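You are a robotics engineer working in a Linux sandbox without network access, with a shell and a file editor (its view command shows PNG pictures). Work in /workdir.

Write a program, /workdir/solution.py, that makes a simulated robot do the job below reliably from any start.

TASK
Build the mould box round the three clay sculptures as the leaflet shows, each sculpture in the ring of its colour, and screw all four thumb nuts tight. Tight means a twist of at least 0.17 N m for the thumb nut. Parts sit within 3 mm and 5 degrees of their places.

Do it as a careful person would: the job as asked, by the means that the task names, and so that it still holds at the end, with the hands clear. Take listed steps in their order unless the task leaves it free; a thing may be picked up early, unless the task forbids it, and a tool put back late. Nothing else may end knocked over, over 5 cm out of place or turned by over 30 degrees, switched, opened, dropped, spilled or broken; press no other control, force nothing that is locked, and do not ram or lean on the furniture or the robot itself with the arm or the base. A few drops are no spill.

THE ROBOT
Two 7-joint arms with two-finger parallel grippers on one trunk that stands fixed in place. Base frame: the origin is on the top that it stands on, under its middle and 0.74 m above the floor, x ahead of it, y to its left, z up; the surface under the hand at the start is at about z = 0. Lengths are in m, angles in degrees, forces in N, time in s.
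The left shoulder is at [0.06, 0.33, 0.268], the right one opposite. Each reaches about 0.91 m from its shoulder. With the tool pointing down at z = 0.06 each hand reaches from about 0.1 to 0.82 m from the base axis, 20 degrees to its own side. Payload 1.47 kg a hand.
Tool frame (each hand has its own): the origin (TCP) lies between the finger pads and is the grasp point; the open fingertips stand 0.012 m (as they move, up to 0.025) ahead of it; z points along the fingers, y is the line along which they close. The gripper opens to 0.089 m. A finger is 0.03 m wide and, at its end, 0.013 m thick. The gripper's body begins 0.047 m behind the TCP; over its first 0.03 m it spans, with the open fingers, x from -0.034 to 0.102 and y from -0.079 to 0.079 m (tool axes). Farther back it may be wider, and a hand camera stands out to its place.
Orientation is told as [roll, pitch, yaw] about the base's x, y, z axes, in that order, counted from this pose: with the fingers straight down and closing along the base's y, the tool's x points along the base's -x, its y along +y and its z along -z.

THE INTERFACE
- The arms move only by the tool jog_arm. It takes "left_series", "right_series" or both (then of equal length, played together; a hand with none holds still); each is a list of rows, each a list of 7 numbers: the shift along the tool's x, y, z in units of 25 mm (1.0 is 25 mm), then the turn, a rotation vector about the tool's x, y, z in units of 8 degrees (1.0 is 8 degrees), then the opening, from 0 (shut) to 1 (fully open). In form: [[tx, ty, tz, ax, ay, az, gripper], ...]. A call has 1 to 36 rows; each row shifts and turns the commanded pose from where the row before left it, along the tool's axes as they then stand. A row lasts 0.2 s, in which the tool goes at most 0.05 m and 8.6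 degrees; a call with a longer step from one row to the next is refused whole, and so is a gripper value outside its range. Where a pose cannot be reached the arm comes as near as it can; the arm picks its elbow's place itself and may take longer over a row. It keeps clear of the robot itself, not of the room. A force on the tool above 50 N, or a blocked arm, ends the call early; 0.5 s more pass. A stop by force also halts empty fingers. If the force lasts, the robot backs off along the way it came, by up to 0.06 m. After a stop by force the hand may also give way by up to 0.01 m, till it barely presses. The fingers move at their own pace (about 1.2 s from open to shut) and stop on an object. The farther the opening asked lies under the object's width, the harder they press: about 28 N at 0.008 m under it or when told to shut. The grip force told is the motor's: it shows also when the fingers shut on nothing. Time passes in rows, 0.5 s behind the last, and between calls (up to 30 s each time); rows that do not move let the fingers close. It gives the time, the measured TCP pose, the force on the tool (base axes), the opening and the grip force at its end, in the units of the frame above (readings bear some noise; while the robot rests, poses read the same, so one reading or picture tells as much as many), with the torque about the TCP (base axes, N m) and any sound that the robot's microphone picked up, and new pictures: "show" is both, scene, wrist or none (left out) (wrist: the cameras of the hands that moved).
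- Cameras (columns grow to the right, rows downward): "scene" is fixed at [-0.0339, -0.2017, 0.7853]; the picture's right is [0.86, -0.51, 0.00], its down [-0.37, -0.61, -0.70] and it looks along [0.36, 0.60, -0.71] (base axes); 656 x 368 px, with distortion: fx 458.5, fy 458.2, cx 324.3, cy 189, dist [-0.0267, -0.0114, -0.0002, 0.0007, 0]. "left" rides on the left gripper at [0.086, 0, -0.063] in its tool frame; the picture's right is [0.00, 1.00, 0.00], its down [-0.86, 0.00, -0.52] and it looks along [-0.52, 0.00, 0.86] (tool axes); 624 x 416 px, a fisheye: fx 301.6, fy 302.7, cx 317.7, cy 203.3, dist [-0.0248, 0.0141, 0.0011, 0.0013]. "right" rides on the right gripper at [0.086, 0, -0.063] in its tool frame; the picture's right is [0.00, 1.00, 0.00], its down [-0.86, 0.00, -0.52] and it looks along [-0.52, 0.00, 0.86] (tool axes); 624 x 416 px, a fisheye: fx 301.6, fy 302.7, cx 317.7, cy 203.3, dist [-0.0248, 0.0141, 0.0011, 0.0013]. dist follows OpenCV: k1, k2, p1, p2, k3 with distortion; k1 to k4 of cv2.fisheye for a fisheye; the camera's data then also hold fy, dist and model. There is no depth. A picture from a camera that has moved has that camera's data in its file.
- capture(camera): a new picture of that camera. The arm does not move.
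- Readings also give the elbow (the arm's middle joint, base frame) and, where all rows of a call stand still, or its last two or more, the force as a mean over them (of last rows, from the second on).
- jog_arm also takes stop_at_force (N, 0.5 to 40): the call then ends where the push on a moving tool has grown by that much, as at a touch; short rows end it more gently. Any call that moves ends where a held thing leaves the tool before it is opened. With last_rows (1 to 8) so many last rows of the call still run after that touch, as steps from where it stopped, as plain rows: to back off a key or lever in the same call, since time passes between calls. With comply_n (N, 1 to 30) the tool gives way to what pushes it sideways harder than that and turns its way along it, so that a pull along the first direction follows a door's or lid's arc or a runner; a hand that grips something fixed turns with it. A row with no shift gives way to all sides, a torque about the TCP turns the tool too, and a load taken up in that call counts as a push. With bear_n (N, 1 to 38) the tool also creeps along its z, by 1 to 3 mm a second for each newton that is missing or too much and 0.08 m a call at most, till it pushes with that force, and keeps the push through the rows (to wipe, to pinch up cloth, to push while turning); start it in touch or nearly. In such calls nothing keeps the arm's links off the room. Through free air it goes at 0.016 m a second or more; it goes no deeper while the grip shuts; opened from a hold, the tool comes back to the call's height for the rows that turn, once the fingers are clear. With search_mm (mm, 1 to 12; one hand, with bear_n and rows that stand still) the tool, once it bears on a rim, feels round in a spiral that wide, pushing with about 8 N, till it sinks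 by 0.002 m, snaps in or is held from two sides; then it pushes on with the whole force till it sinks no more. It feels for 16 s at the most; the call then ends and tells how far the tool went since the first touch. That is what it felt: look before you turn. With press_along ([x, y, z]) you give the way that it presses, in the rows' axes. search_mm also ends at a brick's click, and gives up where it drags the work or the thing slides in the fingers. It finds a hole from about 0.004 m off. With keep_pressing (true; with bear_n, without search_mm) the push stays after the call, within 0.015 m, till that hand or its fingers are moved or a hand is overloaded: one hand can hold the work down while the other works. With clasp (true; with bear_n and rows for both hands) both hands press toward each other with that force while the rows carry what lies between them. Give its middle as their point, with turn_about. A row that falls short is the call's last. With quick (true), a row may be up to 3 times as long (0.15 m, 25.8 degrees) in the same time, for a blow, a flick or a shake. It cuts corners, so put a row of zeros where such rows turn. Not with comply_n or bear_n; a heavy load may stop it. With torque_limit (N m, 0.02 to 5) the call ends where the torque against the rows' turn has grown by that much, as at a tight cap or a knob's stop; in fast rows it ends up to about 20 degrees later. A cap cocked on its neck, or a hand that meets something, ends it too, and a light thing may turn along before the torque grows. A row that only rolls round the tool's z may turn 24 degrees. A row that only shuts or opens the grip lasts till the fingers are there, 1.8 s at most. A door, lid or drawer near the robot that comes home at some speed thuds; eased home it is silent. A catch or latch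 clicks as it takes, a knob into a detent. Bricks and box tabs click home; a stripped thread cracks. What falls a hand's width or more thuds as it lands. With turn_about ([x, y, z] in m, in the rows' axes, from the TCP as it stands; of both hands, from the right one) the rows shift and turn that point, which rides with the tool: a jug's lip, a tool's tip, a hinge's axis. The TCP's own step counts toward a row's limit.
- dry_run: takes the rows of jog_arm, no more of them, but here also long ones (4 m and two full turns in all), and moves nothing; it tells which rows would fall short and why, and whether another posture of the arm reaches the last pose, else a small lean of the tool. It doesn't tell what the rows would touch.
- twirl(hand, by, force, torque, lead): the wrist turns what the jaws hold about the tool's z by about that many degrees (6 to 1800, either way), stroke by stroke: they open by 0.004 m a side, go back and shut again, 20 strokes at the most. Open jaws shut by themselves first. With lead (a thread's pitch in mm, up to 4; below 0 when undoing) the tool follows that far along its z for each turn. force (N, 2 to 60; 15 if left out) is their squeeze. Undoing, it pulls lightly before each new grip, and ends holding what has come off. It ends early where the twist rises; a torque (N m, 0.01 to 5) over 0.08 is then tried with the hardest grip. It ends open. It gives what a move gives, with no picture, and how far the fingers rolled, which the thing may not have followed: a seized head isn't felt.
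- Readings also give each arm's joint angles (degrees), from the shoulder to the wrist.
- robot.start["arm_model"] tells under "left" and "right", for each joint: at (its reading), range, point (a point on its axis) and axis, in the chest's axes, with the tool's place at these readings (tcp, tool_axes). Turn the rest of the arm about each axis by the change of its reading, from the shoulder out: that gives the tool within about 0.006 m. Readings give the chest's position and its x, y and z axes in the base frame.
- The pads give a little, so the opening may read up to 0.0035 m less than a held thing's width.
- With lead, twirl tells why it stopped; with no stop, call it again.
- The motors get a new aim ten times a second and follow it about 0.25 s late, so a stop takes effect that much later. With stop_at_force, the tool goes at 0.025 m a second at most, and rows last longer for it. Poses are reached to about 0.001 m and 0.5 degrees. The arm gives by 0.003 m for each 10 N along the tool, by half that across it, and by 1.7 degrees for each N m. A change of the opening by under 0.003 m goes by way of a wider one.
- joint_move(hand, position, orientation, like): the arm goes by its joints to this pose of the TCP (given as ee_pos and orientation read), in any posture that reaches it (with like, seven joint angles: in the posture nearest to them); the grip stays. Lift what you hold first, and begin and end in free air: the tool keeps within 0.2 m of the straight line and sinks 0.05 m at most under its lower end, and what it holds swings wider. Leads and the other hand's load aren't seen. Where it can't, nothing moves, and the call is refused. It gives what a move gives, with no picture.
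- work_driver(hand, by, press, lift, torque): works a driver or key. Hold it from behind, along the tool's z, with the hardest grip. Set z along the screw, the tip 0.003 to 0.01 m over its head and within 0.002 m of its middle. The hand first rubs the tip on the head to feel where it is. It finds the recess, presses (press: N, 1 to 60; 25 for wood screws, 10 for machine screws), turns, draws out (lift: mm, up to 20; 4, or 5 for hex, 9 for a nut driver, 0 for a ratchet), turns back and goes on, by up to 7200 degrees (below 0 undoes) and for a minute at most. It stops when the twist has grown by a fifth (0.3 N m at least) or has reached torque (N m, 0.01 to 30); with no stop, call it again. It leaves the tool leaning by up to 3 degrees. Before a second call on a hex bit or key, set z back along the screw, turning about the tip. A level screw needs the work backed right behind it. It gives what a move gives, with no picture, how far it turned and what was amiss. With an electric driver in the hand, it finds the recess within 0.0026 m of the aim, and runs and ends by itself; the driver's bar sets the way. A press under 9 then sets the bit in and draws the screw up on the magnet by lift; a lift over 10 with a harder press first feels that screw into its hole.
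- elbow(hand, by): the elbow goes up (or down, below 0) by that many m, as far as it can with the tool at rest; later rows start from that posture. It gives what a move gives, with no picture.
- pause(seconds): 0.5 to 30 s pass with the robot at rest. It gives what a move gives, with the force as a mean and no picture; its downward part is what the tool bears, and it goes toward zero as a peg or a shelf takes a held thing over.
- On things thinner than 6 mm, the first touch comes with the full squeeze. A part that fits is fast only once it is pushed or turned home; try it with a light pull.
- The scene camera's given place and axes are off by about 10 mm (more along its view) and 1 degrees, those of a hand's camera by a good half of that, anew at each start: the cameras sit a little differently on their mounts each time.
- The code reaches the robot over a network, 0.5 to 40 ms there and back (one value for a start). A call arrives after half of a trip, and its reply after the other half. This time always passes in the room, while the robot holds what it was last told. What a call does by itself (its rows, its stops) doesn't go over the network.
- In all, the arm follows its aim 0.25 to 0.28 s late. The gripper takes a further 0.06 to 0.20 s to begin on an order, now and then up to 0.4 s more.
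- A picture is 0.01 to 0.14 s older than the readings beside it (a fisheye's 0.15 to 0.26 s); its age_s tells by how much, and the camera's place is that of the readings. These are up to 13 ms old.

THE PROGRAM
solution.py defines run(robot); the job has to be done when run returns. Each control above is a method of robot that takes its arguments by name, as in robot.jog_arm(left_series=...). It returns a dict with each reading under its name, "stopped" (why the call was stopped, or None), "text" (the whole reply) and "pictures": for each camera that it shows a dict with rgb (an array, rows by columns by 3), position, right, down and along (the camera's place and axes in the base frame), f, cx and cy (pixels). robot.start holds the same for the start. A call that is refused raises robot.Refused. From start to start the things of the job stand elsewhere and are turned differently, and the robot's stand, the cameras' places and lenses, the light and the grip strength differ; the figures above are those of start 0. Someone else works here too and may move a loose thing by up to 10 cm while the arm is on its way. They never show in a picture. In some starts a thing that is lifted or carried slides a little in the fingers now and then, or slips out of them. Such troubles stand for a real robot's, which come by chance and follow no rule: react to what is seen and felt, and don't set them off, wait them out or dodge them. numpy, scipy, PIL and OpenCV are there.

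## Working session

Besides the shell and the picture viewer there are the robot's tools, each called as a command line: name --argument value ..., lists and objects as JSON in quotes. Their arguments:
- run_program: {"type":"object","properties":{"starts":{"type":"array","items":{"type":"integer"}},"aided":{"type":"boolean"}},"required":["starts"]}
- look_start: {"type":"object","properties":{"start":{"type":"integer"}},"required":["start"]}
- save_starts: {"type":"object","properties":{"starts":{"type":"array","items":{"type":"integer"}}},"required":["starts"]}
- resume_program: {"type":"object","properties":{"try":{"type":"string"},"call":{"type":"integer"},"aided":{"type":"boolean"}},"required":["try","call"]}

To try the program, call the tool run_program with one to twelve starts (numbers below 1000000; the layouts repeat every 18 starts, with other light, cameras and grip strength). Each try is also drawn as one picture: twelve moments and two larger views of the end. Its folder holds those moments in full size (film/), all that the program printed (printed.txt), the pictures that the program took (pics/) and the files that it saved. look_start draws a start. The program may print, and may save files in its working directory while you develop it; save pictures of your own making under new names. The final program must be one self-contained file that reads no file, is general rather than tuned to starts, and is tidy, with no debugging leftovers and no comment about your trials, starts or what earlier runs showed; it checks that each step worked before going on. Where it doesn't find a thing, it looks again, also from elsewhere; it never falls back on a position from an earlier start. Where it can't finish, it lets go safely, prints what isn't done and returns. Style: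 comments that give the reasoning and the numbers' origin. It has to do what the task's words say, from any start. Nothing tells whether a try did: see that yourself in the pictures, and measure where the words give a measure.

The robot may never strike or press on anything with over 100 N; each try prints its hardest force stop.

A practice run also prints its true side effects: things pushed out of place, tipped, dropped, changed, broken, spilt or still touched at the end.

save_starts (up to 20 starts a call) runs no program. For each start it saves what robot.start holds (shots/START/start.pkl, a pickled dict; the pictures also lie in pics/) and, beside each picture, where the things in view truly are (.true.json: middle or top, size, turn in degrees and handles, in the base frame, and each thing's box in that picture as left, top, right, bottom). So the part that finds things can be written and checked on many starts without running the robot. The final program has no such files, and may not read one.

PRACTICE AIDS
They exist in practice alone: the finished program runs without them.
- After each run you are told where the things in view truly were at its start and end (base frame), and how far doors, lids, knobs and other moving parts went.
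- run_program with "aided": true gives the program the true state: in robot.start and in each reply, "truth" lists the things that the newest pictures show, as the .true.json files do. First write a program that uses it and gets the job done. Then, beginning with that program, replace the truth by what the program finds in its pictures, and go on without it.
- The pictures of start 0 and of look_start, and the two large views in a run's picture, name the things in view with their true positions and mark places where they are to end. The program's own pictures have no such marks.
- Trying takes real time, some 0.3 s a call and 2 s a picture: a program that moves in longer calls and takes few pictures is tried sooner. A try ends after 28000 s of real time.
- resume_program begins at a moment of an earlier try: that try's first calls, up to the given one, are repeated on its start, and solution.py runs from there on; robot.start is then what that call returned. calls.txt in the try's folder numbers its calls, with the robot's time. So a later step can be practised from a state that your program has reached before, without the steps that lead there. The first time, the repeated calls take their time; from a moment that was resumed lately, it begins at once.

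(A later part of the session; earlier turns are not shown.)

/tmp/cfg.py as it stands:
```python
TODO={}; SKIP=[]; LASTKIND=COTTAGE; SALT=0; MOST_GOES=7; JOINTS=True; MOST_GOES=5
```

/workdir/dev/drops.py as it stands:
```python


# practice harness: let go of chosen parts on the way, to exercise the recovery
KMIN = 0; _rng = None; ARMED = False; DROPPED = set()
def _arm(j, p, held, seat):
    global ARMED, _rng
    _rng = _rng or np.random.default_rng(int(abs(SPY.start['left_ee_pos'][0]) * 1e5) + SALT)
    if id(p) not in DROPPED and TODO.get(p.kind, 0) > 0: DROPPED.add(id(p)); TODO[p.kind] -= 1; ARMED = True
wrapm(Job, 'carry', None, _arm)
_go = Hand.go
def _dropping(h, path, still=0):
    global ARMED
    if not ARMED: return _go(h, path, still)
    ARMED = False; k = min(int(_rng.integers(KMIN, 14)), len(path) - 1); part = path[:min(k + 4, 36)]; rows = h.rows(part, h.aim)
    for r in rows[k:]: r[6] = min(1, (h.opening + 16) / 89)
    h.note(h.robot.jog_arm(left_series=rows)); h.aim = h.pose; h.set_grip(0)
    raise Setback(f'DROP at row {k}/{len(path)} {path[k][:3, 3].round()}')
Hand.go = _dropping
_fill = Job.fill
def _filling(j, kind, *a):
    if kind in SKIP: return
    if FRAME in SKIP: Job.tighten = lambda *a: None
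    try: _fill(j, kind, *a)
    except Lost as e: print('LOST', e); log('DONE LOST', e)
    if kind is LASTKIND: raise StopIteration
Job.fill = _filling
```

```bash
cd /workdir/dev; ls; wc -l src/*; cat mk.sh cfg.sh ed.py
```

```text
ba1.py
ba2.py
ba3.py
ba4.py
cal1.pkl
cal2.pkl
cfg.sh
col.py
devlib.py
drops.py
e1.py
e1b.py
e2.py
e3.py
e4.py
e5.py
e6.py
e7.py
ed.py
ev.sh
ev2.sh
ev3.sh
fin.py
fin2.py
geo.py
lib0.py
ln.sh
meas.py
mk.sh
mont.py
mounts.pkl
pf.py
pf2.py
pf3.py
pf4.py
pf5.py
recal.py
res.py
rs.sh
slips.py
slips2.py
sol_040.py
spy.py
src
src_015
src_020
src_023
src_033
src_034
src_038
t1.py
t10.py
t11.py
t12.py
t13.py
t14.py
t15.py
t16.py
t17.py
t18.py
t19.py
t2.py
t20.py
t21.py
t22.py
t23.py
t24.py
t25.py
t26.py
t27.py
t28.py
t29.py
t3.py
t4.py
t5.py
t6.py
t7.py
t8.py
t9.py
vt.py
w.py
w2.py
w3.py
x1.py
x2.py
x3.py
x4.py
x5.py
x6.py
   156 src/a_geom.py
   375 src/b_kit.py
   425 src/c_view.py
   306 src/d_hand.py
   198 src/e_plan.py
   227 src/f_scene.py
   621 src/g_job.py
  2308 total
#!/bin/bash
# mk.sh [dev files...] : no argument = clean build
cd /workdir/dev; cat src/[a-g]_*.py "$@" > ../solution.py; python3 -m py_compile ../solution.py
#!/bin/bash
# cfg.sh "TODO" "SKIP" LAST SALT [extra]
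cd /workdir/dev; echo "TODO={$1}; SKIP=[$2]; LASTKIND=$3; SALT=${4:-0}; MOST_GOES=7; $5" > /tmp/cfg.py; ./mk.sh spy.py drops.py /tmp/cfg.py
def sub(f,a,b,n=1):
    f=f if '.' in f else __import__('glob').glob(f'/workdir/dev/src/{f}_*.py')[0]
    s=open(f).read(); assert s.count(a)>=1,(f,a); assert n==0 or s.count(a)==1,('many',f,a); open(f,'w').write(s.replace(a,b))
def between(f,a,b,new):
    f=f if '.' in f else __import__('glob').glob(f'/workdir/dev/src/{f}_*.py')[0]
    s=open(f).read(); i=s.index(a); j=s.index(b,i) if b else len(s); open(f,'w').write(s[:i]+new+s[j:])
```

```bash
cd /workdir/dev; cat src/a*.py src/d*.py
```

```text
"""Builds the mould box round the three clay sculptures, in the leaflet's order.

The left hand's camera is calibrated on the base, and each part is found by fitting
its known shape to the pictures. For each part a grasp is planned over a height map
of the table; the part is looked at again in the fingers, lowered by touch, and seen
to sit before the next is begun. Whatever has moved or fallen is looked for anew,
and is gripped afresh, shoved into the open or righted by the right hand as needed.

Lengths are in mm, angles in degrees and forces in N. Poses are 4 x 4 matrices in
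the base frame unless said otherwise. Costs only rank the choices: one is about as
bad as six degrees of leaning the hand.
"""

import collections
import contextlib
import functools
import heapq
import itertools
import statistics
import typing

import cv2
import numpy as np
from scipy import fft, ndimage
from scipy.spatial.transform import Rotation

X, Y, Z = np.eye(3)


# ---------------------------------------------------------------- geometry

def turn(vector):
    """Rotation matrix of a rotation vector in degrees."""
    return cv2.Rodrigues(np.radians(np.asarray(vector, float)))[0]


def turn_vector(matrix):
    return Rotation.from_matrix(matrix).as_rotvec(degrees=True)


def pose(place=(0, 0, 0), yaw=0.0, axes=None):
    """4 x 4 pose from a place and either a yaw or a rotation matrix."""
    T = np.eye(4)
    T[:3, :3] = turn(yaw * Z) if axes is None else axes
    T[:3, 3] = place
    return T


def inverse(T):
    return pose(-T[:3, :3].T @ T[:3, 3], axes=T[:3, :3].T)


def apply(T, points):
    return np.asarray(points, float) @ T[:3, :3].T + T[:3, 3]


def shifted(T, by):
    return pose(T[:3, 3] + by, axes=T[:3, :3])


def yaw_of(T):
    return np.degrees(np.arctan2(T[1, 0], T[0, 0]))


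def norm(v):
    return np.sqrt(np.einsum("...i,...i", v, v))


def unit(v):
    return v / (norm(v)[..., None] + 1e-12)


def angle_between(a, b):
    return np.degrees(np.arccos(np.clip(unit(a) @ unit(b), -1, 1)))


def tilt_of(T):
    return angle_between(Z, T[:3, 2])


def pointing(axis):
    """The pose whose z is `axis` and whose x is level."""
    x = unit(np.cross(Z, axis) + 1e-6 * X)
    return pose(axes=np.c_[x, np.cross(axis, x), axis])


def directions(n):
    """n directions spread evenly over the sphere, by the golden angle."""
    z, a = np.linspace(1, -1, n), 2.39996 * np.arange(n)
    return np.c_[np.sqrt(1 - z * z) * np.cos(a), np.sqrt(1 - z * z) * np.sin(a), z]


def circle(radius, z, n=24, at=(0, 0)):
    a = np.linspace(0, 2 * np.pi, n, endpoint=False)
    return np.c_[at[0] + radius * np.cos(a), at[1] + radius * np.sin(a), np.full(n, z)]


def lathe(profile, n=24):
    """Points of a round body from its (radius, height) pairs."""
    return np.vstack([circle(r, z, n) for r, z in profile])


def corners(box, inset=(0, 0, 0)):
    """The eight corners of a box given as (low corner, high corner)."""
    return np.array(list(itertools.product(*zip(np.add(box[0], inset), np.subtract(box[1], inset)))), float)


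def along_loop(loop, spacing, shares=None):
    """Points about `spacing` apart on a closed polygon, with its direction at
    each. The sides get them by their lengths, or by the given shares."""
    sides = np.roll(loop, -1, axis=0) - loop
    shares = norm(sides) if shares is None else shares
    ends = np.cumsum(shares)
    n = int(np.clip(norm(sides).sum() / spacing, 24, 240))
    s = (np.arange(n) + 0.5) * ends[-1] / n
    i = np.searchsorted(ends, s)
    return loop[i] + sides[i] * (1 - (ends[i] - s) / shares[i])[:, None], unit(sides[i])


def silhouette(points, eye, spacing):
    """Outline of the convex body round `points` as seen from `eye`: points on
    it, and at each the outward direction square to the line of sight."""
    ahead = unit(points.mean(0) - eye)
    side = unit(np.cross(ahead, [0.31, 0.87, 0.38]))
    rays = points - eye
    flat = np.c_[rays @ side, rays @ np.cross(ahead, side)] / (rays @ ahead)[:, None]
    hull = cv2.convexHull(np.float32(flat * 1000), returnPoints=False).ravel()
    # Short sides get more than their share: the ends of a wall seen edge-on matter most.
    on, way = along_loop(points[hull], spacing, np.sqrt(norm(np.roll(flat[hull], -1, axis=0) - flat[hull])))
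    out = unit(np.cross(way, on - eye))
    return on, out * np.sign(np.sum(out * (on - points.mean(0))))


def crosses(box, start, ends, margin=0.0):
    """Which of the segments from `start` to `ends` pass through the box."""
    way = ends - start
    way = np.where(np.abs(way) < 1e-9, 1e-9, way)
    a = (np.array(box[0]) - margin - start) / way
    b = (np.array(box[1]) + margin - start) / way
    enter, leave = np.minimum(a, b).max(-1), np.maximum(a, b).min(-1)
    return (enter < leave) & (enter < 1) & (leave > 0)


def box_surface(box, spacing=2.5):
    low, high = np.array(box, float)
    lines = [np.linspace(a, b, int((b - a) / spacing) + 2) for a, b in zip(low, high)]
    grid = np.stack(np.meshgrid(*lines), -1).reshape(-1, 3)
    return grid[((grid == low) | (grid == high)).any(1)]


def lathe_surface(profile, spacing=2.5):
    """Points all over a round body, with its two ends closed."""
    line = np.array([(0, profile[0][1]), *profile, (0, profile[-1][1])], float)
    fine = [a + (b - a) * t for a, b in zip(line, line[1:])
            for t in np.linspace(0, 1, int(norm(b - a) / spacing) + 2)]
    return np.vstack([circle(r, z, int(2 * np.pi * r / spacing) + 4) for r, z in fine])


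# ---------------------------------------------------------------- moving a hand

ROW_SHIFT, ROW_TURN = 45.0, 8.3      # just under what one row may do
MOST_ROWS = 36
# From the arm's model: the wrist joint lies this far behind the TCP and toward
# the elbow, and the forearm's axis is bent down from the line between its joints.
WRIST_BEHIND, WRIST_ASIDE = 247.0, 76.0
UPPER_ARM, FOREARM, FOREARM_BEND = 298.0, 351.0, np.radians(12.75)
WRIST_POINTS = 62 * directions(120)
FARTHEST_WRIST = 550.0               # in x; the table may stand against a wall
COLUMN_BERTH = 215.0                 # column, camera and 35 mm to spare
TOUCH = 7.0                          # N; a greater push would shove the loose base


class Setback(Exception):
    """A step did not work; the message says what was seen or felt."""


def hand_pose(place, yaw, lean=(0, 0, 0)):
    """Tool pose with the fingers down, then leant by a rotation vector."""
    return pose(place, axes=turn(lean) @ turn(yaw * Z) @ DOWN)


def yaw_and_lean(T):
    """The reverse of hand_pose."""
    axis = np.cross(-Z, T[:3, 2])
    lean = unit(axis) * angle_between(-Z, T[:3, 2])
    return yaw_of(turn(-lean) @ T[:3, :3] @ DOWN), lean


def offered(roll=0, back=0):
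    """The right hand's pose for holding a part in mid-air: level and pointing to
    the left, where both arms reach with ease. Rolling turns its camera downward."""
    return hand_pose((300, 110 - back, 310), 180 - roll, 90 * X)


def squared(held, planned):
    """The pads centre and square a part; within their plane it stays as it was."""
    off = held @ inverse(planned)
    return pose(off[:3, 3] * (1, 0, 1), axes=turn(turn_vector(off[:3, :3]) * Y)) @ planned


def run_up(T):
    """The shift from a grasp to where the fingers begin to slide onto the part. The hand
    comes straight down, but if its pads are not upright it must go the last bit along them."""
    return 30 * unit(Z - T[2, 1] * T[:3, 1]) * (abs(T[2, 1]) > 0.1)


def raised(T, height, load=np.zeros((0, 3))):
    """The tool pose above or below T at which the lowest point of the hand and
    its load is at this height."""
    lowest = apply(T, np.vstack([HAND_POINTS, finger_points(0, 0), load]))[:, 2].min()
    return shifted(T, (height - lowest) * Z)


def level_with(T, other):
    return shifted(T, (other[2, 3] - T[2, 3]) * Z)


def straight(start, end, step=ROW_SHIFT):
    """Poses, one per row, on the straight way from start to end."""
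    shift, spin = end[:3, 3] - start[:3, 3], turn_vector(end[:3, :3] @ start[:3, :3].T)
    n = int(np.ceil(max(norm(shift) / step, norm(spin) / ROW_TURN, 1)))
    return [pose(start[:3, 3] + shift * i / n, axes=turn(spin * i / n) @ start[:3, :3])
            for i in range(1, n + 1)]


class Hand:
    """One arm. Rows are steps from the commanded pose, so `aim` keeps track of it."""

    def __init__(self, robot, side, readings):
        self.robot, self.side, self.readings = robot, side, readings
        chest = np.array(readings["chest position"])
        self.shoulder = 1000 * (chest + readings["arm_model"][side]["point"][0])
        self.aim, self.asked = self.pose, self.opening
        self.mount = np.eye(4)
        self.backdrop = lambda points: 0      # height of what stands behind the work

    def read(self, name):
        return np.array(self.readings[f"{self.side}_{name}"], float)

    @property
    def pose(self):
        axes = Rotation.from_euler("xyz", self.read("orientation"), degrees=True).as_matrix()
        return pose(1000 * self.read("ee_pos"), axes=axes @ DOWN)

    @property
    def opening(self):
        return 1000 * float(self.read("gripper_width"))

    @property
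    def force(self):
        return self.read("mean force" if f"{self.side}_mean force" in self.readings else "ft_force")

    @property
    def twist(self):
        return self.polar(self.aim)[3]

    def note(self, reply):
        """Keeps a reply's readings, which are those of both hands."""
        for side in ("left", "right"):
            self.readings.pop(f"{side}_mean force", None)
        self.readings.update(reply)
        return reply

    def rows(self, path, start):
        rows = []
        for T in path:
            step, start = inverse(start) @ T, T
            rows.append([*(step[:3, 3] / 25).tolist(), *(turn_vector(step[:3, :3]) / 8).tolist(),
                         float(np.clip(self.asked / FULL_OPENING, 0, 1))])
        return rows

    def follow(self, path, still=0, **options):
        """Runs through the poses, then rests for `still` rows. Returns why it
        was stopped, or None."""
        path = path + [path[-1]] * still
        for i in range(0, len(path), MOST_ROWS):
            part = path[i:i + MOST_ROWS]
            series = {f"{self.side}_series": self.rows(part, self.aim)}
            reply = self.note(self.robot.jog_arm(**series, **options))
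            stopped = reply["stopped"] or ("out of reach" if "out of reach" in reply["text"] else None)
            self.aim = self.pose if stopped or "bear_n" in options else part[-1]
            if stopped:
                return stopped
        return None

    def go(self, path, still=0):
        """A move through free air, which nothing should stop. In leaning far, the
        arm would swing its elbow down among the things, so it is raised on the way."""
        while path:
            leans = [angle_between(T[:3, 2], self.aim[:3, 2]) for T in path]
            count = next((i for i, lean in enumerate(leans, 1) if lean > 20), len(path))
            piece, path = path[:count], path[count:]
            leaning = max(tilt_of(T @ pose(axes=DOWN)) for T in (self.aim, piece[-1])) > 20
            stopped = self.follow(piece, 0 if path or leaning else still)
            if leaning and not stopped:
                stopped = self.note(self.robot.elbow(hand=self.side, by=0.3))["stopped"]
            if stopped:
                raise Setback(stopped)

    def feel(self, *poses, force=TOUCH, step=10, still=1):
        """Goes slowly through the poses and stops at a touch. Returns whether it touched."""
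        path = [self.aim]
        for T in poses:
            path += straight(path[-1], T, step)
        stopped = self.follow(path[1:], still, stop_at_force=force)
        if stopped and "force on the tool changed" not in stopped:
            raise Setback(stopped)
        return bool(stopped)

    def can_follow(self, path):
        if len(path) > MOST_ROWS:
            path = [path[i] for i in np.linspace(0, len(path) - 1, MOST_ROWS).astype(int)]
        reply = self.robot.dry_run(**{f"{self.side}_series": self.rows(path, self.aim)})
        return "fall short" not in reply["text"]

    def polar(self, T):
        """Radius, azimuth, height and wrist turn about this arm's shoulder, and
        the lean. The wrist's stop is at turn 0, with the camera toward the
        shoulder, so the turn is counted from -360 to 0."""
        x, y = T[:2, 3] - self.shoulder[:2]
        azimuth = np.degrees(np.arctan2(y, x))
        yaw, lean = yaw_and_lean(T)
        return np.array([np.hypot(x, y), azimuth, T[2, 3], (yaw - azimuth) % 360 - 360,
                         *(turn(-azimuth * Z) @ lean)])

    def upright(self, place, twist):
        return hand_pose(place, self.polar(hand_pose(place, 0))[1] + twist)

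    def from_polar(self, p):
        swing = turn(p[1] * Z)
        return hand_pose(self.shoulder * (1, 1, 0) + swing @ (p[0], 0, p[2]), p[1] + p[3], swing @ p[4:])

    def arc(self, start, end, coarse=1):
        """Poses that swing round the shoulder, never cross the wrist's stop,
        and bow out from the arm's own column."""
        a, b = self.polar(start), self.polar(end)
        change = b - a
        bow = min(max(COLUMN_BERTH - min(a[0], b[0]), 0), abs(change[1]) + abs(change[3]))
        shares = np.linspace(0, 1, 41)
        fine = a + shares[:, None] * change
        if min(norm(a[4:]), norm(b[4:]), norm(change[4:])) > 20:
            # From one strong lean to another by way of upright, lest the wrist flip.
            fine[:, 4:] = np.abs(1 - 2 * shares[:, None]) * np.where(shares[:, None] < 0.5, a[4:], b[4:])
        fine[:, 0] += np.clip(COLUMN_BERTH - fine[:, 0], 0, bow * np.minimum(1, 5 * np.minimum(shares, 1 - shares)))
        poses = [self.from_polar(p) for p in fine]
        rows = np.cumsum([0] + [max(norm(Q[:3, 3] - P[:3, 3]) / ROW_SHIFT, 1e-6,
                                    norm(turn_vector(Q[:3, :3] @ P[:3, :3].T)) / ROW_TURN)
                                for P, Q in zip(poses, poses[1:])])
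        marks = np.linspace(0, rows[-1], int(np.ceil(rows[-1] / coarse)) + 1)[1:]
        return [self.from_polar(np.array([np.interp(m, rows, column) for column in fine.T])) for m in marks]

    def way(self, start, end, floor, load=np.zeros((0, 3)), coarse=1):
        """Straight up till hand and load clear the height `floor`, round the
        shoulder, and straight down to `end`."""
        points = np.vstack([HAND_POINTS, finger_points(0, 0), load])
        top = -np.inf
        for T in [start] + self.arc(start, end, 2):
            placed = np.vstack([apply(T, points), self.wrist(T) + WRIST_POINTS])
            top = max(top, T[2, 3] + np.max(np.maximum(floor, self.backdrop(placed)) - placed[:, 2]))
        first, last = (shifted(T, max(top - T[2, 3], 0) * Z) for T in (start, end))
        rise, sink = (straight(P, Q, ROW_SHIFT * coarse) if abs(P[2, 3] - Q[2, 3]) > 1 else []
                      for P, Q in ((start, first), (last, end)))
        return rise + self.arc(first, last, coarse) + sink

    def forearm(self, tools):
        """About where the wrist joint is and which way the forearm runs, with the
        elbow up, for each of an array of tool poses."""
        z = tools[..., :3, 2]
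        behind = wrist = tools[..., :3, 3] - WRIST_BEHIND * z
        for _ in range(3):
            reach = wrist - self.shoulder
            span = norm(reach)
            corner = np.arccos(np.clip((span ** 2 + FOREARM ** 2 - UPPER_ARM ** 2) / (2 * span * FOREARM), -1, 1))
            slope = (np.arcsin((reach[..., 2] / span).clip(-1, 1)) - corner - FOREARM_BEND)[..., None]
            way = unit(reach * (1, 1, 0)) * np.cos(slope) + Z * np.sin(slope)
            wrist = behind - WRIST_ASIDE * unit(way - z * np.sum(way * z, -1)[..., None])
        return wrist, way

    def wrist(self, tool):
        return self.forearm(tool)[0]

    def strain(self, tools):
        """How awkward each of an array of tool poses is; infinite if hopeless."""
        def angle(v, toward, zero):
            return np.degrees(np.arctan2(np.sum(v * toward, -1), np.sum(v * zero, -1)))

        y, z = tools[..., :3, 1], tools[..., :3, 2]
        wrist, forearm = self.forearm(tools)
        span, outward = norm(wrist - self.shoulder), unit((wrist - self.shoulder) * (1, 1, 0))
        radial = unit((tools[..., :3, 3] - self.shoulder) * (1, 1, 0))
        lean = np.degrees(np.arccos(np.clip(-z[..., 2], -1, 1)))
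        roll = np.degrees(np.arcsin(np.abs(y[..., 2]).clip(0, 1)))
        twist = np.abs(angle(y, radial, np.cross(radial, Z)))
        # In line with the forearm the wrist flips over, so the tool has to pass that by.
        out, beside = angle(z, outward, -Z), np.degrees(np.arcsin(np.abs(np.cross(outward, z)[..., 2]).clip(0, 1)))
        bend = np.hypot(np.maximum(angle(forearm, outward, -Z) - out, 0), beside * 25 / np.maximum(out, 25))
        cost = (lean / 6 + roll / 3 + twist / 90 + np.maximum(twist - 125, 0) / 8 + np.maximum(22 - bend, 0) / 2
                + np.maximum(160 - span, 0) / 6 + np.maximum(span - 590, 0) / 8)
        lowest = (tools[..., 2, :3] @ HAND_CORNERS.T).min(-1) + tools[..., 2, 3]
        return np.where((roll < 60) & (twist < 165) & (bend > 11) & (span > 112) & (span < 640)
                        & (lean < 92) & (lowest > 7) & (wrist[..., 0] < FARTHEST_WRIST), cost, np.inf)

    def unwind(self):
        """Brings an arm back to the usual posture if it has flipped its wrist or elbow,
        or is so near the wrist's stop that its pose does not tell on which side."""
        joints = self.read("joint angles")
        if abs(joints[2]) > 110 or joints[5] < -10 or abs(self.twist + 180) > 172:
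            self.follow(straight(self.aim, raised(self.aim, 320)))
            x, y, z = (self.shoulder * (1, 1, 0) + (330, 0, 380)) / 1000
            with contextlib.suppress(self.robot.Refused):
                self.note(self.robot.joint_move(hand=self.side, position=[x, y, z], orientation=[0, 0, 180],
                                                like=[0, -25, 0, 110, 0, 90, 0]))
            self.aim = self.pose

    def line_up(self, T, point=(0, 0, 0), within=0.45):
        """Comes down to just over T. Joint friction leaves the tool up to 1 mm off
        its aim, differently for each way it moves, so the miss of a point in the
        tool frame is trimmed away while going down. Returns False at a touch."""
        for height in (9, 6, 3, 0):
            goal = shifted(T, height * Z)
            if self.feel(level_with(goal, max(goal, self.aim, key=lambda P: P[2, 3])), goal):
                return False
            miss = apply(goal, point) - apply(self.pose, point)
            self.aim = shifted(goal, -miss)
            if norm(miss[:2]) < within:
                break
        return True

    def settle(self, T, force=TOUCH):
        """Goes the last bit down to T, and on if joint friction has left the tool
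        high. Returns whether it touched."""
        for _ in range(3):
            if self.feel(T, force=force, step=3):
                return True
            high = self.pose[2, 3] - T[2, 3]
            if high < 1:
                break
            self.aim = shifted(T, high * Z)
        return False

    def aside(self, T):
        """A pose 70 mm beside T, for a second picture, toward the middle of the reach."""
        sides = [shifted(T, by * unit(T[:3, 1] * (1, 1, 0))) for by in (-70, 70)]
        return min(sides, key=lambda P: abs(self.polar(P)[0] - 330))

    def rolling(self, twist, step):
        """Poses that turn the upright tool to this twist, `step` degrees a row at most."""
        angle = self.twist - twist
        n = int(abs(angle) / step) + 1
        return [self.aim @ pose(yaw=angle * i / n) for i in range(1, n + 1)]

    def set_grip(self, opening):
        self.asked = opening
        return self.follow([self.aim])

    def holds(self, grasp):
        """The pads give, so a grip reads up to 3.5 mm under the part's width."""
        return abs(self.opening - grasp.width) <= 3.5

    def look(self):
        picture = self.robot.capture(camera=self.side)["pictures"][self.side]
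        return View(picture, self.mount, self.pose, self.opening)
```

```bash
cd /workdir/dev; cat src/e*.py; cat t29.py
```

```text
# ---------------------------------------------------------------- planning a grasp

# A place for a part, on a carrier or on the table. It first meets a peg, rod,
# groove or hole `lead` above it; a seat in mid-air has no lead. If the part won't
# stay as it is put, `settled` is where it will.
Seat = collections.namedtuple("Seat", "carrier offset lead cost settled", defaults=[0, None])


def place_of(item):
    """Pose in the base frame of a Thing or a Seat."""
    return item.offset if item.carrier is None else place_of(item.carrier) @ item.offset


class Room:
    """How high things stand on the table, as a map seen from above. The hand
    comes and goes vertically, so being above the map is being clear."""

    CELL, ORIGIN, SHAPE = 2.0, np.array([-250.0, -650]), (520, 860)
    MARGINS = (2, 6, 12, 22)
    FINGER_COSTS = (np.inf, 4, 1, 0, 0)      # by the number of margins kept
    BODY_COSTS = (np.inf, 18, 7, 2.5, 0)
    CLUTTER = 80.0                           # things that are not ours may stand this high
    BERTH = 125.0                            # the upright hand's radius, with room to spare

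    def __init__(self, points, strange, backdrop, wrist):
        grid = self.ORIGIN + self.CELL * np.moveaxis(np.indices(self.SHAPE), 0, -1)
        self.strange = np.zeros(self.SHAPE, np.uint8)
        self.strange[self.cells(strange)] = 1
        self.strange = cv2.dilate(self.strange, np.ones((9, 9), np.uint8))
        self.heights, self.wrist = np.float32(backdrop(grid)), wrist
        np.maximum.at(self.heights, self.cells(points), points[:, 2])
        self.heights = cv2.morphologyEx(self.heights, cv2.MORPH_CLOSE, np.ones((3, 3), np.uint8))
        # Away from the kit there may be walls and furniture, so that counts as high.
        hull = cv2.convexHull(np.int32(self.cells(points)[::-1]).T.copy())
        outside = cv2.fillConvexPoly(np.ones(self.SHAPE, np.uint8), hull, 0)
        self.away = cv2.distanceTransform(outside, cv2.DIST_L2, 3) * self.CELL > self.BERTH
        self.grown = []
        for margin in self.MARGINS:
            size = 2 * int(margin / self.CELL) + 1
            disc = cv2.getStructuringElement(cv2.MORPH_ELLIPSE, (size, size))
            self.grown.append(cv2.dilate(np.where(self.away, 300, self.heights), disc) + margin / 4)
        self.known = {}

    def cells(self, points):
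        index = np.round((points[:, :2] - self.ORIGIN) / self.CELL).astype(int)
        return tuple(np.clip(index, 0, np.array(self.SHAPE) - 1).T)

    def height(self, points):
        return self.heights[self.cells(points)]

    def margins_kept(self, points):
        cells = self.cells(points)
        return sum(bool((points[:, 2] >= heights[cells]).all()) for heights in self.grown)

    def tightness(self, tool, grasp):
        """The cost of having the hand at this pose; infinite if it would touch."""
        key = (np.round(tool, 2) + 0.0).tobytes(), grasp.width, grasp.opening
            fingers = apply(tool, finger_points(grasp.opening, grasp.width))
            body, wrist = apply(tool, HAND_POINTS) - 6 * Z, self.wrist(tool)
            if wrist[2] < 220:
                body = np.vstack([body, wrist + WRIST_POINTS])
            if run_up(tool).any():
                fingers, body = (np.vstack([points, points + run_up(tool)]) for points in (fingers, body))
            low = body[body[:, 2] < self.CLUTTER]
            self.known[key] = (self.FINGER_COSTS[self.margins_kept(fingers)]
                               + self.BODY_COSTS[self.margins_kept(body)]
                               + np.max((self.CLUTTER - low[:, 2]) * (1 + 24 * self.strange[self.cells(low)]),
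                                        initial=0) / 24)


def in_gripper(points, grasp, margin, play):
    """Whether any of the points (in the tool frame) is within `margin` of the
    hand's body, or in the way of the fingers as they close till `play` is left."""
    boxes = [np.add(box, [[-margin], [margin]]) for box in HAND_BODY + [HAND_CAMERA]]
    boxes += finger_boxes(grasp.opening, grasp.width + 2 * play)
    return any(((points > low) & (points < high)).all(1).any() for low, high in boxes)


def fouls(kind, grasp, T):
    """Whether the part at T would itself be in the way of the gripper, as that comes or closes."""
    points, entry = kind.surface[::3], T @ grasp.entry
    coming = [apply(inverse(shifted(entry, by)) @ T, points)
              for by in (0 * Z, run_up(entry) + 10 * Z, run_up(entry) + 40 * Z)]
    return (in_gripper(apply(inverse(grasp.tool), points), grasp, 5, 2)
            or in_gripper(np.vstack(coming), grasp, 5, (grasp.opening - grasp.width) / 2 - 2))


def clashes(tool, grasp, other_tool, other_grasp):
    """Whether a hand that comes from above would get within some 8 mm of the other."""
    points = apply(tool, np.vstack([HAND_POINTS, finger_points(grasp.opening, grasp.width)]))
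    swept = np.vstack([points + shift for shift in [*8 * directions(8), 30 * Z, 60 * Z]])
    return in_gripper(apply(inverse(other_tool), swept), other_grasp, 0, 0)


def transfers(hand, room, kind, grasps, start, seats):
    """Yields (cost, grasp, seat) for taking a part from `start` to one of the
    seats in one of the grasps, the easiest first."""
    picks = start @ np.array([grasp.entry for grasp in grasps]).reshape(-1, 4, 4)
    strains = hand.strain(picks)
    usable = [i for i in np.flatnonzero(np.isfinite(strains))
              if len(seats) < 100 or np.isfinite(room.tightness(picks[i], grasps[i]))]
    if not (usable and seats):
        return
    grasps, picks = [grasps[i] for i in usable], picks[usable]
    places = np.array([place_of(seat) for seat in seats])[:, None] @ np.array([grasp.tool for grasp in grasps])
    turning = 1 - np.sum(places[..., :3, 0] * picks[..., :3, 0], -1)
    costs = (strains[usable] + hand.strain(places) + turning / 3
             + [grasp.cost for grasp in grasps] + [[seat.cost] for seat in seats])
    # Clearance is the dear part, so it is only worked out as far as needed.
    waiting = []
    for t, g in zip(*np.unravel_index(np.argsort(costs, axis=None), costs.shape)):
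        while waiting and waiting[0][0] <= costs[t, g]:
            cost, best_g, best_t = heapq.heappop(waiting)
            yield cost, grasps[best_g], seats[best_t]
        if np.isinf(costs[t, g]):
            break
        cost = costs[t, g] + room.tightness(picks[g], grasps[g])
        if np.isfinite(cost):
            cost += room.tightness(places[t, g], grasps[g])
        if np.isfinite(cost) and not fouls(kind, grasps[g], start):
            heapq.heappush(waiting, (cost, g, t))
    for cost, g, t in sorted(waiting):
        yield cost, grasps[g], seats[t]


def shoves(hand, room, kind, T):
    """Ways of getting a part that lies at T into the open with the shut fingertips, the
    best first, as (tool pose, shift, whether they bear on its top or push it from behind)."""
    points, shut, found = apply(T, kind.surface[::3]), Grasp(None, 0, 0), []
    middle, tips, grasps = points.mean(0), circle(20, 0, 12), kind.grasps_at(T)
    top, face_up = points[:, 2].max(), T[:3, 1] * np.sign(T[2, 1])
    lying = isinstance(kind, WallKind) and face_up[2] > 0.8
    crowding = cv2.GaussianBlur(np.clip(room.grown[3], 60 * room.strange, 90), (0, 0), 30 / room.CELL)

    def after(shift):
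        """A wall that lies over the edge of something ends flat, on top of that or beside it."""
        if not lying:
            return shifted(T, shift)
        floor = min(room.height(middle + shift + tips / 2).min(), top - 5)
        tilt = yaw_and_lean(pointing(-face_up))[1]
        return nudged(T, np.r_[shift[:2], floor + 2.5 - middle[2], -tilt], np.eye(3), middle)

    def snags(end):
        """The share of it that would meet something on the way, or end off the bare table."""
        last, play = apply(end, kind.surface[::3]), 5 if lying else 2
        meets = max(np.mean(now[:, 2] + play < room.height(now)) for now in np.linspace(points, last, 12))
        return meets + room.strange[room.cells(last)].mean() / 20

    def merit(shift):
        there = after(shift)
        grip = next(transfers(hand, room, kind, grasps, there, [Seat(None, shifted(there, 200 * Z), 0)]), [60])
        hemmed = 0 if lying and grip[0] < 60 else crowding[room.cells(points + shift)].mean() / 2
        return min(grip[0], 60) + hemmed + norm(shift) / 20

    def starts(shift):
        """Where the fingertips may begin. A push is surer than friction on the top,
        except against a flat wall's edge, which is too low for them."""
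        way = unit(shift)
        along, beside = (points - middle) @ way, (points - middle) @ np.cross(Z, way)
        for side in range(-30, 31, 10):
            band = np.abs(beside - side) < 10
            if band.any():
                spot = middle + (along[band].min() - 20) * way + side * np.cross(Z, way)
                low = max(room.height(spot + share * shift + 0.75 * tips).max() for share in np.linspace(0, 1, 8)) + 2
                face = points[band & (along < along[band].min() + 6), 2]
                for rank, z in enumerate(np.arange(max(low, face.min()), face.max() - 2, 8)[:4]):
                    yield (*spot[:2], z), abs(side) / 3 + rank + 20 * (face.max() < low + 5), False
        if lying:
            # Drawn from ahead of its middle, it follows without turning; downhill the fingertips only slide.
            for back in (14, 26, 38) if way @ face_up < 0.1 else ():
                spot = middle + (along[np.abs(beside) < 4].max() - back) * way
                yield (*spot[:2], points[norm((points - spot)[:, :2]) < 20, 2].max() + 2), back / 6, True
        else:
            crest = points[points[:, 2] > top - 4]
            for spot in crest[::len(crest) // 12 + 1]:
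                yield (*(spot + 6 * way)[:2], top + 2), 10 + abs(np.cross(way, spot - middle)[2]) / 3, True

    # Its own axes are among the ways, as it may lie along the edge of something.
    level = [unit(axis * (1, 1, 0)) for axis in T[:3, :3].T if abs(axis[2]) < 0.7]
    shifts = [length * way for way in [*circle(1, 0), *level, *-np.array(level)] for length in (25, 45, 70, 105)]
    shifts = [shift for shift in shifts if snags(after(shift)) < snags(T) + 0.01]
    for rank, shift in sorted(((merit(shift), shift) for shift in shifts), key=lambda pair: pair[0]):
        if len(found) > 50:
            break
        options = []
        for (spot, cost, on_top), yaw in itertools.product(starts(shift), range(0, 360, 90)):
            tool = hand_pose(spot + fingertip(0) * Z, np.degrees(np.arctan2(shift[1], shift[0])) + yaw)
            cost += rank + hand.strain(tool) + max(
                room.tightness(shifted(tool, share * shift), shut) for share in (0, 0.33, 0.67, 1))
            if np.isfinite(cost) and not in_gripper(apply(inverse(tool), points - 2 * Z), shut, 3, 0):
                options.append((cost, tool, shift + 5 * unit(shift), on_top))
        for on_top in (False, True):
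            found += sorted((option for option in options if option[3] == on_top), key=lambda option: option[0])[:1]
    return [option[1:] for option in sorted(found, key=lambda option: option[0])]
from t15 import *
run='043_start116'; n=143
j=job_at(run,n,116); sc=j.scene; part=sc.of_kind(COTTAGE)[0]; T=place_of(part); room=sc.room(part); h=j.hand
rows=[]
for tag,gs in (('main',COTTAGE.grasps_at(T)),('rough',COTTAGE.rough_grasps_at(T))):
  for g in gs:
    P=T@g.entry; s=h.strain(P)
    if np.isfinite(s):
        t=room.tightness(P,g)
        if np.isfinite(t): rows.append((round(float(s+t+g.cost),1),tag,round(float(s),1),round(t,1),h.polar(P).round(),round(norm(h.wrist(P)-h.shoulder)),fouls(COTTAGE,g,T)))
rows.sort(key=lambda r:r[0]); print(len(rows))
for tag in ('main','rough'):
  print(tag,sum(r[1]==tag for r in rows))
  for r in [r for r in rows if r[1]==tag and (tag=='main' or r[5]>158)][:22]: print(r)
```

```bash
cd /workdir/dev; sed -n 1,330p src/g*.py
```

```text
# ---------------------------------------------------------------- the job

SEATED = 2.0               # mm that a part may seem to be above its seat
SLIDE = 20.0               # mm that a part may slide down in the fingers unseen
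OVER_LOOSE = 105.0         # no loose thing is this high, not even a wall on the rack's top
TIGHT = 0.25               # N m; 0.17 is asked, and the reading is good to 0.03
NUT_WIDTH, NUT_OPENING = 24.5, 36.0
MOST_GOES = 16             # at one part
FAIR = 24                  # the cost of a transfer up to which no new grip is worth it

Plan = collections.namedtuple("Plan", "cost grasp seat")


class Lost(Exception):
    """The job cannot be finished."""


class HemmedIn(Setback):
    """There is no room to grip a part where it lies."""


class Job:
    """The left arm does the work, as the kit lies on its side of the table."""

    def __init__(self, robot):
        self.robot, readings = robot, dict(robot.start)
        self.hand, self.idle = Hand(robot, "left", readings), Hand(robot, "right", readings)
        self.scene = Scene([self.hand.shoulder, self.idle.shoulder, (0, 0)], self.hand.wrist)
        self.hand.backdrop = self.scene.backdrop
        self.blocked = []          # tool poses that did not work for the part in hand
        self.shoved = []           # ways in which it has been shoved
        self.passing = False       # whether the right hand holds that part

    # ------------------------------------------------------------ looking

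    def look_at(self, point, height, twist):
        """A picture from `height` above the table with the point well clear
        of the fingers, or None if the arm cannot get there."""
        hand, floor = self.hand, self.scene.floor()
        T = hand.upright((point[0], point[1], height + CAMERA_PLACE[2]), twist)
        T = shifted(T, (0.3 * height - CAMERA_PLACE[0]) * T[:3, 0])
        if not hand.can_follow(hand.way(hand.aim, T, floor, coarse=4)):
            return None
        hand.asked = FULL_OPENING
        hand.go(hand.way(hand.aim, T, floor), still=4)
        return hand.look()

    def overview(self, sweep):
        """Pictures of the whole working area from high up. Further sweeps have
        the hand turned other ways, and take in the sides too."""
        hand, twist = self.hand, (-180, -100, -260)[sweep]
        stations = [(380, 55), (380, 5), (380, -45)]
        if sweep:
            stations = [(260, 100), *stations, (200 * sweep + 80, -70)]
        hand.unwind()
        views = [self.look_at(hand.shoulder + turn(azimuth * Z) @ (radius, 0, 0), 340, twist)
                 for radius, azimuth in stations[::1 if hand.polar(hand.aim)[1] > 5 else -1]]
        return [view for view in views if view]

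    def look_round(self, point, offset=0):
        """Close pictures of a point from four sides."""
        twists = np.add((-60, -140, -220, -300), offset)[::1 if self.hand.twist > -180 else -1]
        views = [self.look_at(point, self.scene.floor() + 90, twist) for twist in twists]
        return [view for view in views if view]

    def stow(self):
        """Takes the right hand high up to its own side, out of the way."""
        idle = self.idle
        idle.unwind()
        with contextlib.suppress(Setback):
            idle.go(idle.way(idle.aim, idle.from_polar(np.array([330, -45, 350, -90, 0, 0, 0])), 180))

    def prepare(self):
        """Calibrates the camera and finds the kit."""
        self.stow()
        views = []
        for sweep in range(3):
            views += self.overview(sweep)
            # Uncalibrated pictures disagree by some pixels, so one is fitted at a time.
            found = best_of(fit([view], alone(BASE), T @ A, (), (10, 10, 10, 1, 1, 5), (12, 8, 4, 2))
                            for T in Table(views).search(alone(BASE), 3) for A in BASE.alike for view in views)
            if found.support < 0.6:
                continue
            views += self.look_round(found.pose[:3, 3])
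            self.hand.mount, found = calibrate(views, pose(found.pose[:3, 3] * (1, 1, 0), yaw_of(found.pose)))
            if found.support >= 0.6:
                self.scene.base.put(found.pose)
                self.scene.survey(views)
                return
        raise Lost("the base was not found")

    def locate(self, views, part, seats):
        """Finds the part on its stand, in one of the seats, or lying anyhow.
        Returns the seat if it is in one."""
        scene = self.scene
        scene.survey(views)
        if part.known and part.carrier in (scene.tray, scene.rack, scene.trestle) and scene.refit(views, part):
            return None
        part.lose()
        for seat in (seats + scene.holders(part))[::len(part.kind.same)]:
            if self.confirm(views, part, seat):
                return seat
        scene.hunt(views, part)
        return None

    def look_again(self, part, seats, attempt):
        """Sees what has moved and where the part is, from afar and then from
        close by. Returns the seat that it is in, if any."""
        views, studied = [], []
        for sweep in range(3):
            views += self.overview(sweep)
            for _ in range(3):
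                seat, point = self.locate(views, part, seats), part.whereabouts
                if point is None or any(norm(point - other) < 60 for other in studied):
                    break
                views += self.look_round(point, (0, 25, -25)[attempt % 3])
                studied.append(point)
            if part.known:
                return seat
        return None

    def look_twice(self, poses, load=np.zeros((0, 3))):
        """Pictures from poses side by side, which together show depth."""
        hand, floor, views = self.hand, self.scene.floor(), []
        for T in poses:
            # A load goes at half speed, as whatever falls from a fast hand rolls far.
            way = hand.way(hand.aim, T, floor + SLIDE, load, 0.5) if len(load) else hand.way(hand.aim, T, floor)
            if hand.can_follow(way):
                hand.go(way, still=3)
                views.append(hand.look())
        if not views:
            raise Setback("the arm cannot get to where it would look")
        return views

    def check_carrier(self, views, seat, hiders):
        if seat.carrier and self.scene.refit(views, seat.carrier, hiders) is False and seat.carrier.kind.colour:
            raise Setback(f"the {seat.carrier.kind.name} is not where it was")

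    def confirm(self, views, part, seat, within=2.5):
        """Whether the pictures show the part in its seat."""
        kind, home = part.kind, place_of(seat)
        spread = within * np.array([0.4, 0.4, 1, 1, 1, 1])
        found = fit(views, alone(kind), home, self.scene.others(part), spread, (8, 5, 3, 2))
        off = apply(found.pose, kind.middle) - apply(home, kind.middle)
        # Only a nut can be lower than its seat; for the rest that is an error of the fit.
        sunk = np.clip(off[2], -THREAD, 0)
        if found.points < 20 or found.support < 0.35 or norm(off - sunk * Z) > within:
            return False
        part.put(shifted(home, off * (1, 1, 0) + sunk * Z * (kind is NUT)), seat.carrier)
        return True

    def inspect(self, part, seat, within):
        """Looks whether the part that was just let go sits in the seat."""
        views = self.look_twice([self.hand.aim, self.hand.aside(self.hand.aim)])
        part.lose()
        self.check_carrier(views, seat, [(part.kind, place_of(seat))])
        if not self.confirm(views, part, seat, within):
            raise Setback(f"the {part.kind.name} is not seen to sit as it should")

    # ------------------------------------------------------------ planning

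    def plan(self, part, grasps, seats, room, worst=np.inf, helps=lambda seat: True):
        """The easiest grasp that takes the part to one of the seats and that
        the arm can follow all the way, or None."""
        hand, start, floor = self.hand, place_of(part), self.scene.floor()
        refused, judged = [], {}
        for cost, grasp, seat in transfers(hand, room, part.kind, grasps, start, seats):
            if cost > worst or len(refused) > 14 or len(judged) > 100:
                break
            pick, place = start @ grasp.entry, place_of(seat) @ grasp.tool
            if any(np.abs(T[:3, :3] - bad[:3, :3]).max() < 0.2 and norm(T[:3, 3] - bad[:3, 3]) < 20
                   for T in (pick, place) for bad in refused + self.blocked):
                continue
            if (seat.lead is None and clashes(place, grasp, offered(), part.kind.side_grip)
                    or self.passing and clashes(pick, grasp, self.idle.pose, part.kind.side_grip)):
                continue
            rest = seat.settled or seat
            if id(rest) not in judged:
                judged[id(rest)] = helps(rest)
            if not judged[id(rest)]:
                continue
            load = apply(inverse(grasp.tool), part.kind.surface[::7])
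            there, on = hand.way(hand.aim, pick, floor, coarse=4), hand.way(pick, place, floor, load, coarse=4)
            if hand.can_follow(there + on):
                return Plan(cost, grasp, seat)
            refused.append(place if hand.can_follow(there) else pick)
        return None

    def effort(self, kind, start, seats, room):
        """The cost of the easiest transfer, without asking the arm."""
        return next(transfers(self.hand, room, kind, kind.grasps_at(start), start, seats), [np.inf])[0]

    def choose(self, part, seats):
        """A plan straight to a seat if there is a fair one, else by way of a rest."""
        kind, start, room = part.kind, place_of(part), self.scene.room(part)

        def leads_to(goals, worst):
            def helps(rest):
                T = place_of(rest)
                elsewhere = norm(apply(T, kind.body) - apply(start, kind.body)).mean() > 15
                return elsewhere and self.effort(kind, T, goals, room) < worst
            return helps

        seats, grasps = seats + air_seats(kind, start), kind.grasps_at(start)
        plan = self.plan(part, grasps, seats, room, FAIR)
        if plan:
            return plan
        spots = self.scene.free_spots(part, room)
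        rests, samples = self.scene.rests(part, spots), self.scene.rests(part, spots[::4])
        plan = (self.plan(part, grasps, rests[0], room, 1.5 * FAIR, leads_to(seats, FAIR))
                or self.plan(part, grasps, seats, room, 1.5 * FAIR))
        for stage, places in enumerate(rests):
            plan = plan or self.plan(part, grasps, places, room, 2 * FAIR,
                                     leads_to(sum(samples[:stage], seats), 2 * FAIR))
        # Hemmed in, it is first moved into the open as it lies, by whatever grip there is.
        aside = table_seats(kind, start, [spot for spot in spots if norm(spot - start[:3, 3] * (1, 1, 0)) > 50])
        onward = sum(samples, seats)
        plan = (plan or self.plan(part, grasps + kind.rough_grasps_at(start), aside, room, np.inf,
                                  leads_to(onward, 1.8 * FAIR))
                or self.plan(part, grasps, sum(rests, seats), room, np.inf, leads_to(onward, np.inf)))
        if not plan:
            self.blocked.clear()
            raise HemmedIn(f"no way was found to grip the {kind.name}")
        return plan

    # ------------------------------------------------------------ handling

    def hover(self, part, grasp):
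        """Brings the open hand over the part. Returns whether it is still there."""
        hand, scene = self.hand, self.scene
        height = max(OVER_LOOSE, apply(place_of(part), part.kind.surface)[:, 2].max() + 10)
        hand.asked = grasp.opening
        hand.go(hand.way(hand.aim, raised(place_of(part) @ grasp.entry, height), scene.floor()), still=4)
        planned = place_of(part)[:3, 3]
        return scene.refit([hand.look()], part) is not False and norm(place_of(part)[:3, 3] - planned) < 6

    def pick(self, part, grasp):
        """Grips the part below the hand. Returns its pose in the tool frame."""
        hand, pick = self.hand, place_of(part) @ grasp.entry @ pose(grasp.dip * Z)
        if hand.line_up(shifted(pick, run_up(pick)), within=0.9):
            hand.settle(pick)
        if hand.pose[2, 3] - pick[2, 3] > 2:
            raise Setback(f"the fingers touched something above the {part.kind.name}")
        hand.set_grip(0)
        planned = inverse(grasp.tool)
        held = squared(inverse(hand.pose) @ place_of(part) @ grasp.entry @ planned, planned)
        if grasp.slant is not None:
            # The part can only swing into line once its foot is off the ground.
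            hand.feel(shifted(hand.aim, 25 * Z), force=2 * TOUCH, step=4, still=3)
        if not hand.holds(grasp):
            raise Setback(f"the grip on the {part.kind.name} is {hand.opening:.0f} mm wide")
        return held

    def carry(self, part, held, seat):
        """Takes the part over the seat and looks how it has slid in the fingers
        and where exactly the seat is. Returns the part's pose in the tool frame."""
        hand, kind = self.hand, part.kind
        load = apply(held, kind.surface[::7])
        over = raised(place_of(seat) @ inverse(held), self.scene.floor() + SLIDE, load)
        views = self.look_twice([hand.aside(over), over], load)
        if hand.opening < 2:
            raise Setback("the held thing left the tool")
        self.check_carrier(views, seat, [(kind, view.tool @ held) for view in views])
        found = fit_held(views[-1], kind, hand.pose @ held, self.scene.others(part))
        return inverse(hand.pose) @ found.pose if found.support > 0.35 else held

    def insert(self, part, held, seat, search):
        """Lowers the held part into its seat, feeling up to `search` mm round
        for it. Returns whether it went home."""
        hand, middle = self.hand, part.kind.middle

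        def gap():
            return apply(hand.pose @ held, middle)[2] - apply(place_of(seat), middle)[2]

        def push(force):
            """Each stop relieves the side force, so pushing again may gain more."""
            before = np.inf
            while SEATED < gap() < before - 2:
                before = gap()
                hand.feel(shifted(hand.aim, -(before + 2) * Z), force=force, still=2)
            return gap() <= SEATED

        above = shifted(place_of(seat) @ inverse(held), (seat.lead + 3) * Z)
        if hand.line_up(above, held[:3, 3]):
            # A hard knock on the rim would swing the part in the fingers, so this goes slowly.
            hand.feel(shifted(above, -8 * Z), force=4, step=1.2)
        if gap() < seat.lead - 3 and push(TOUCH):
            return True
        if search and SEATED < gap() < seat.lead + 4:
            hand.follow([hand.aim], still=2, bear_n=6, search_mm=search, press_along=(-hand.aim[2, :3]).tolist())
            if gap() < seat.lead - 3 and push(TOUCH):
                return True
        # Most of the way in, only the part's height in the fingers may be in doubt.
        if gap() < max(seat.lead / 3, 4):
            push(2 * TOUCH)
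            return True
        return False

    def deliver(self, part, held, seat, grasp):
        """Carries the held part to a seat and puts it in, trying afresh if need be."""
        hand, depth = self.hand, STEM
        # Feeling about may swing a round part in the fingers, so that is tried by sight first.
        for search in (2.5 if part.kind.period else 0, 2.5, 4, 4):
            if hand.feel(shifted(hand.aim, depth * Z), force=2 * TOUCH, still=0):
                raise Setback(f"the {part.kind.name} is stuck")
            held = self.carry(part, held, seat)
            place = place_of(seat) @ inverse(held)
            if (norm(turn_vector((held @ grasp.tool)[:3, :3])) > 8
                    and np.isinf(hand.strain(place) + self.scene.room(part).tightness(place, grasp))):
                raise Setback(f"the {part.kind.name} has swung in the fingers")
            if self.insert(part, held, seat, search):
                part.put(place_of(seat), seat.carrier)
                return
            depth = max(place_of(seat)[2, 3] + seat.lead - (hand.pose @ held)[2, 3], 0) + 5
        raise Setback(f"the {part.kind.name} does not go into its place")

    def withdraw(self, opening):
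        """Lets go and rises clear of everything."""
        hand = self.hand
        hand.set_grip(opening)
        off = straight(hand.aim, shifted(hand.aim, 20 * Z), 10)
        clear = max(raised(hand.aim, self.scene.floor()), off[-1], key=lambda T: T[2, 3])
        hand.follow(off + straight(off[-1], clear))

    def put_back(self, part, held, origin, grasp):
        """Returns a part that is still held to where it came from or to a holder,
        or else sets it down in the open, or else where the hand is."""
        hand, scene = self.hand, self.scene
```

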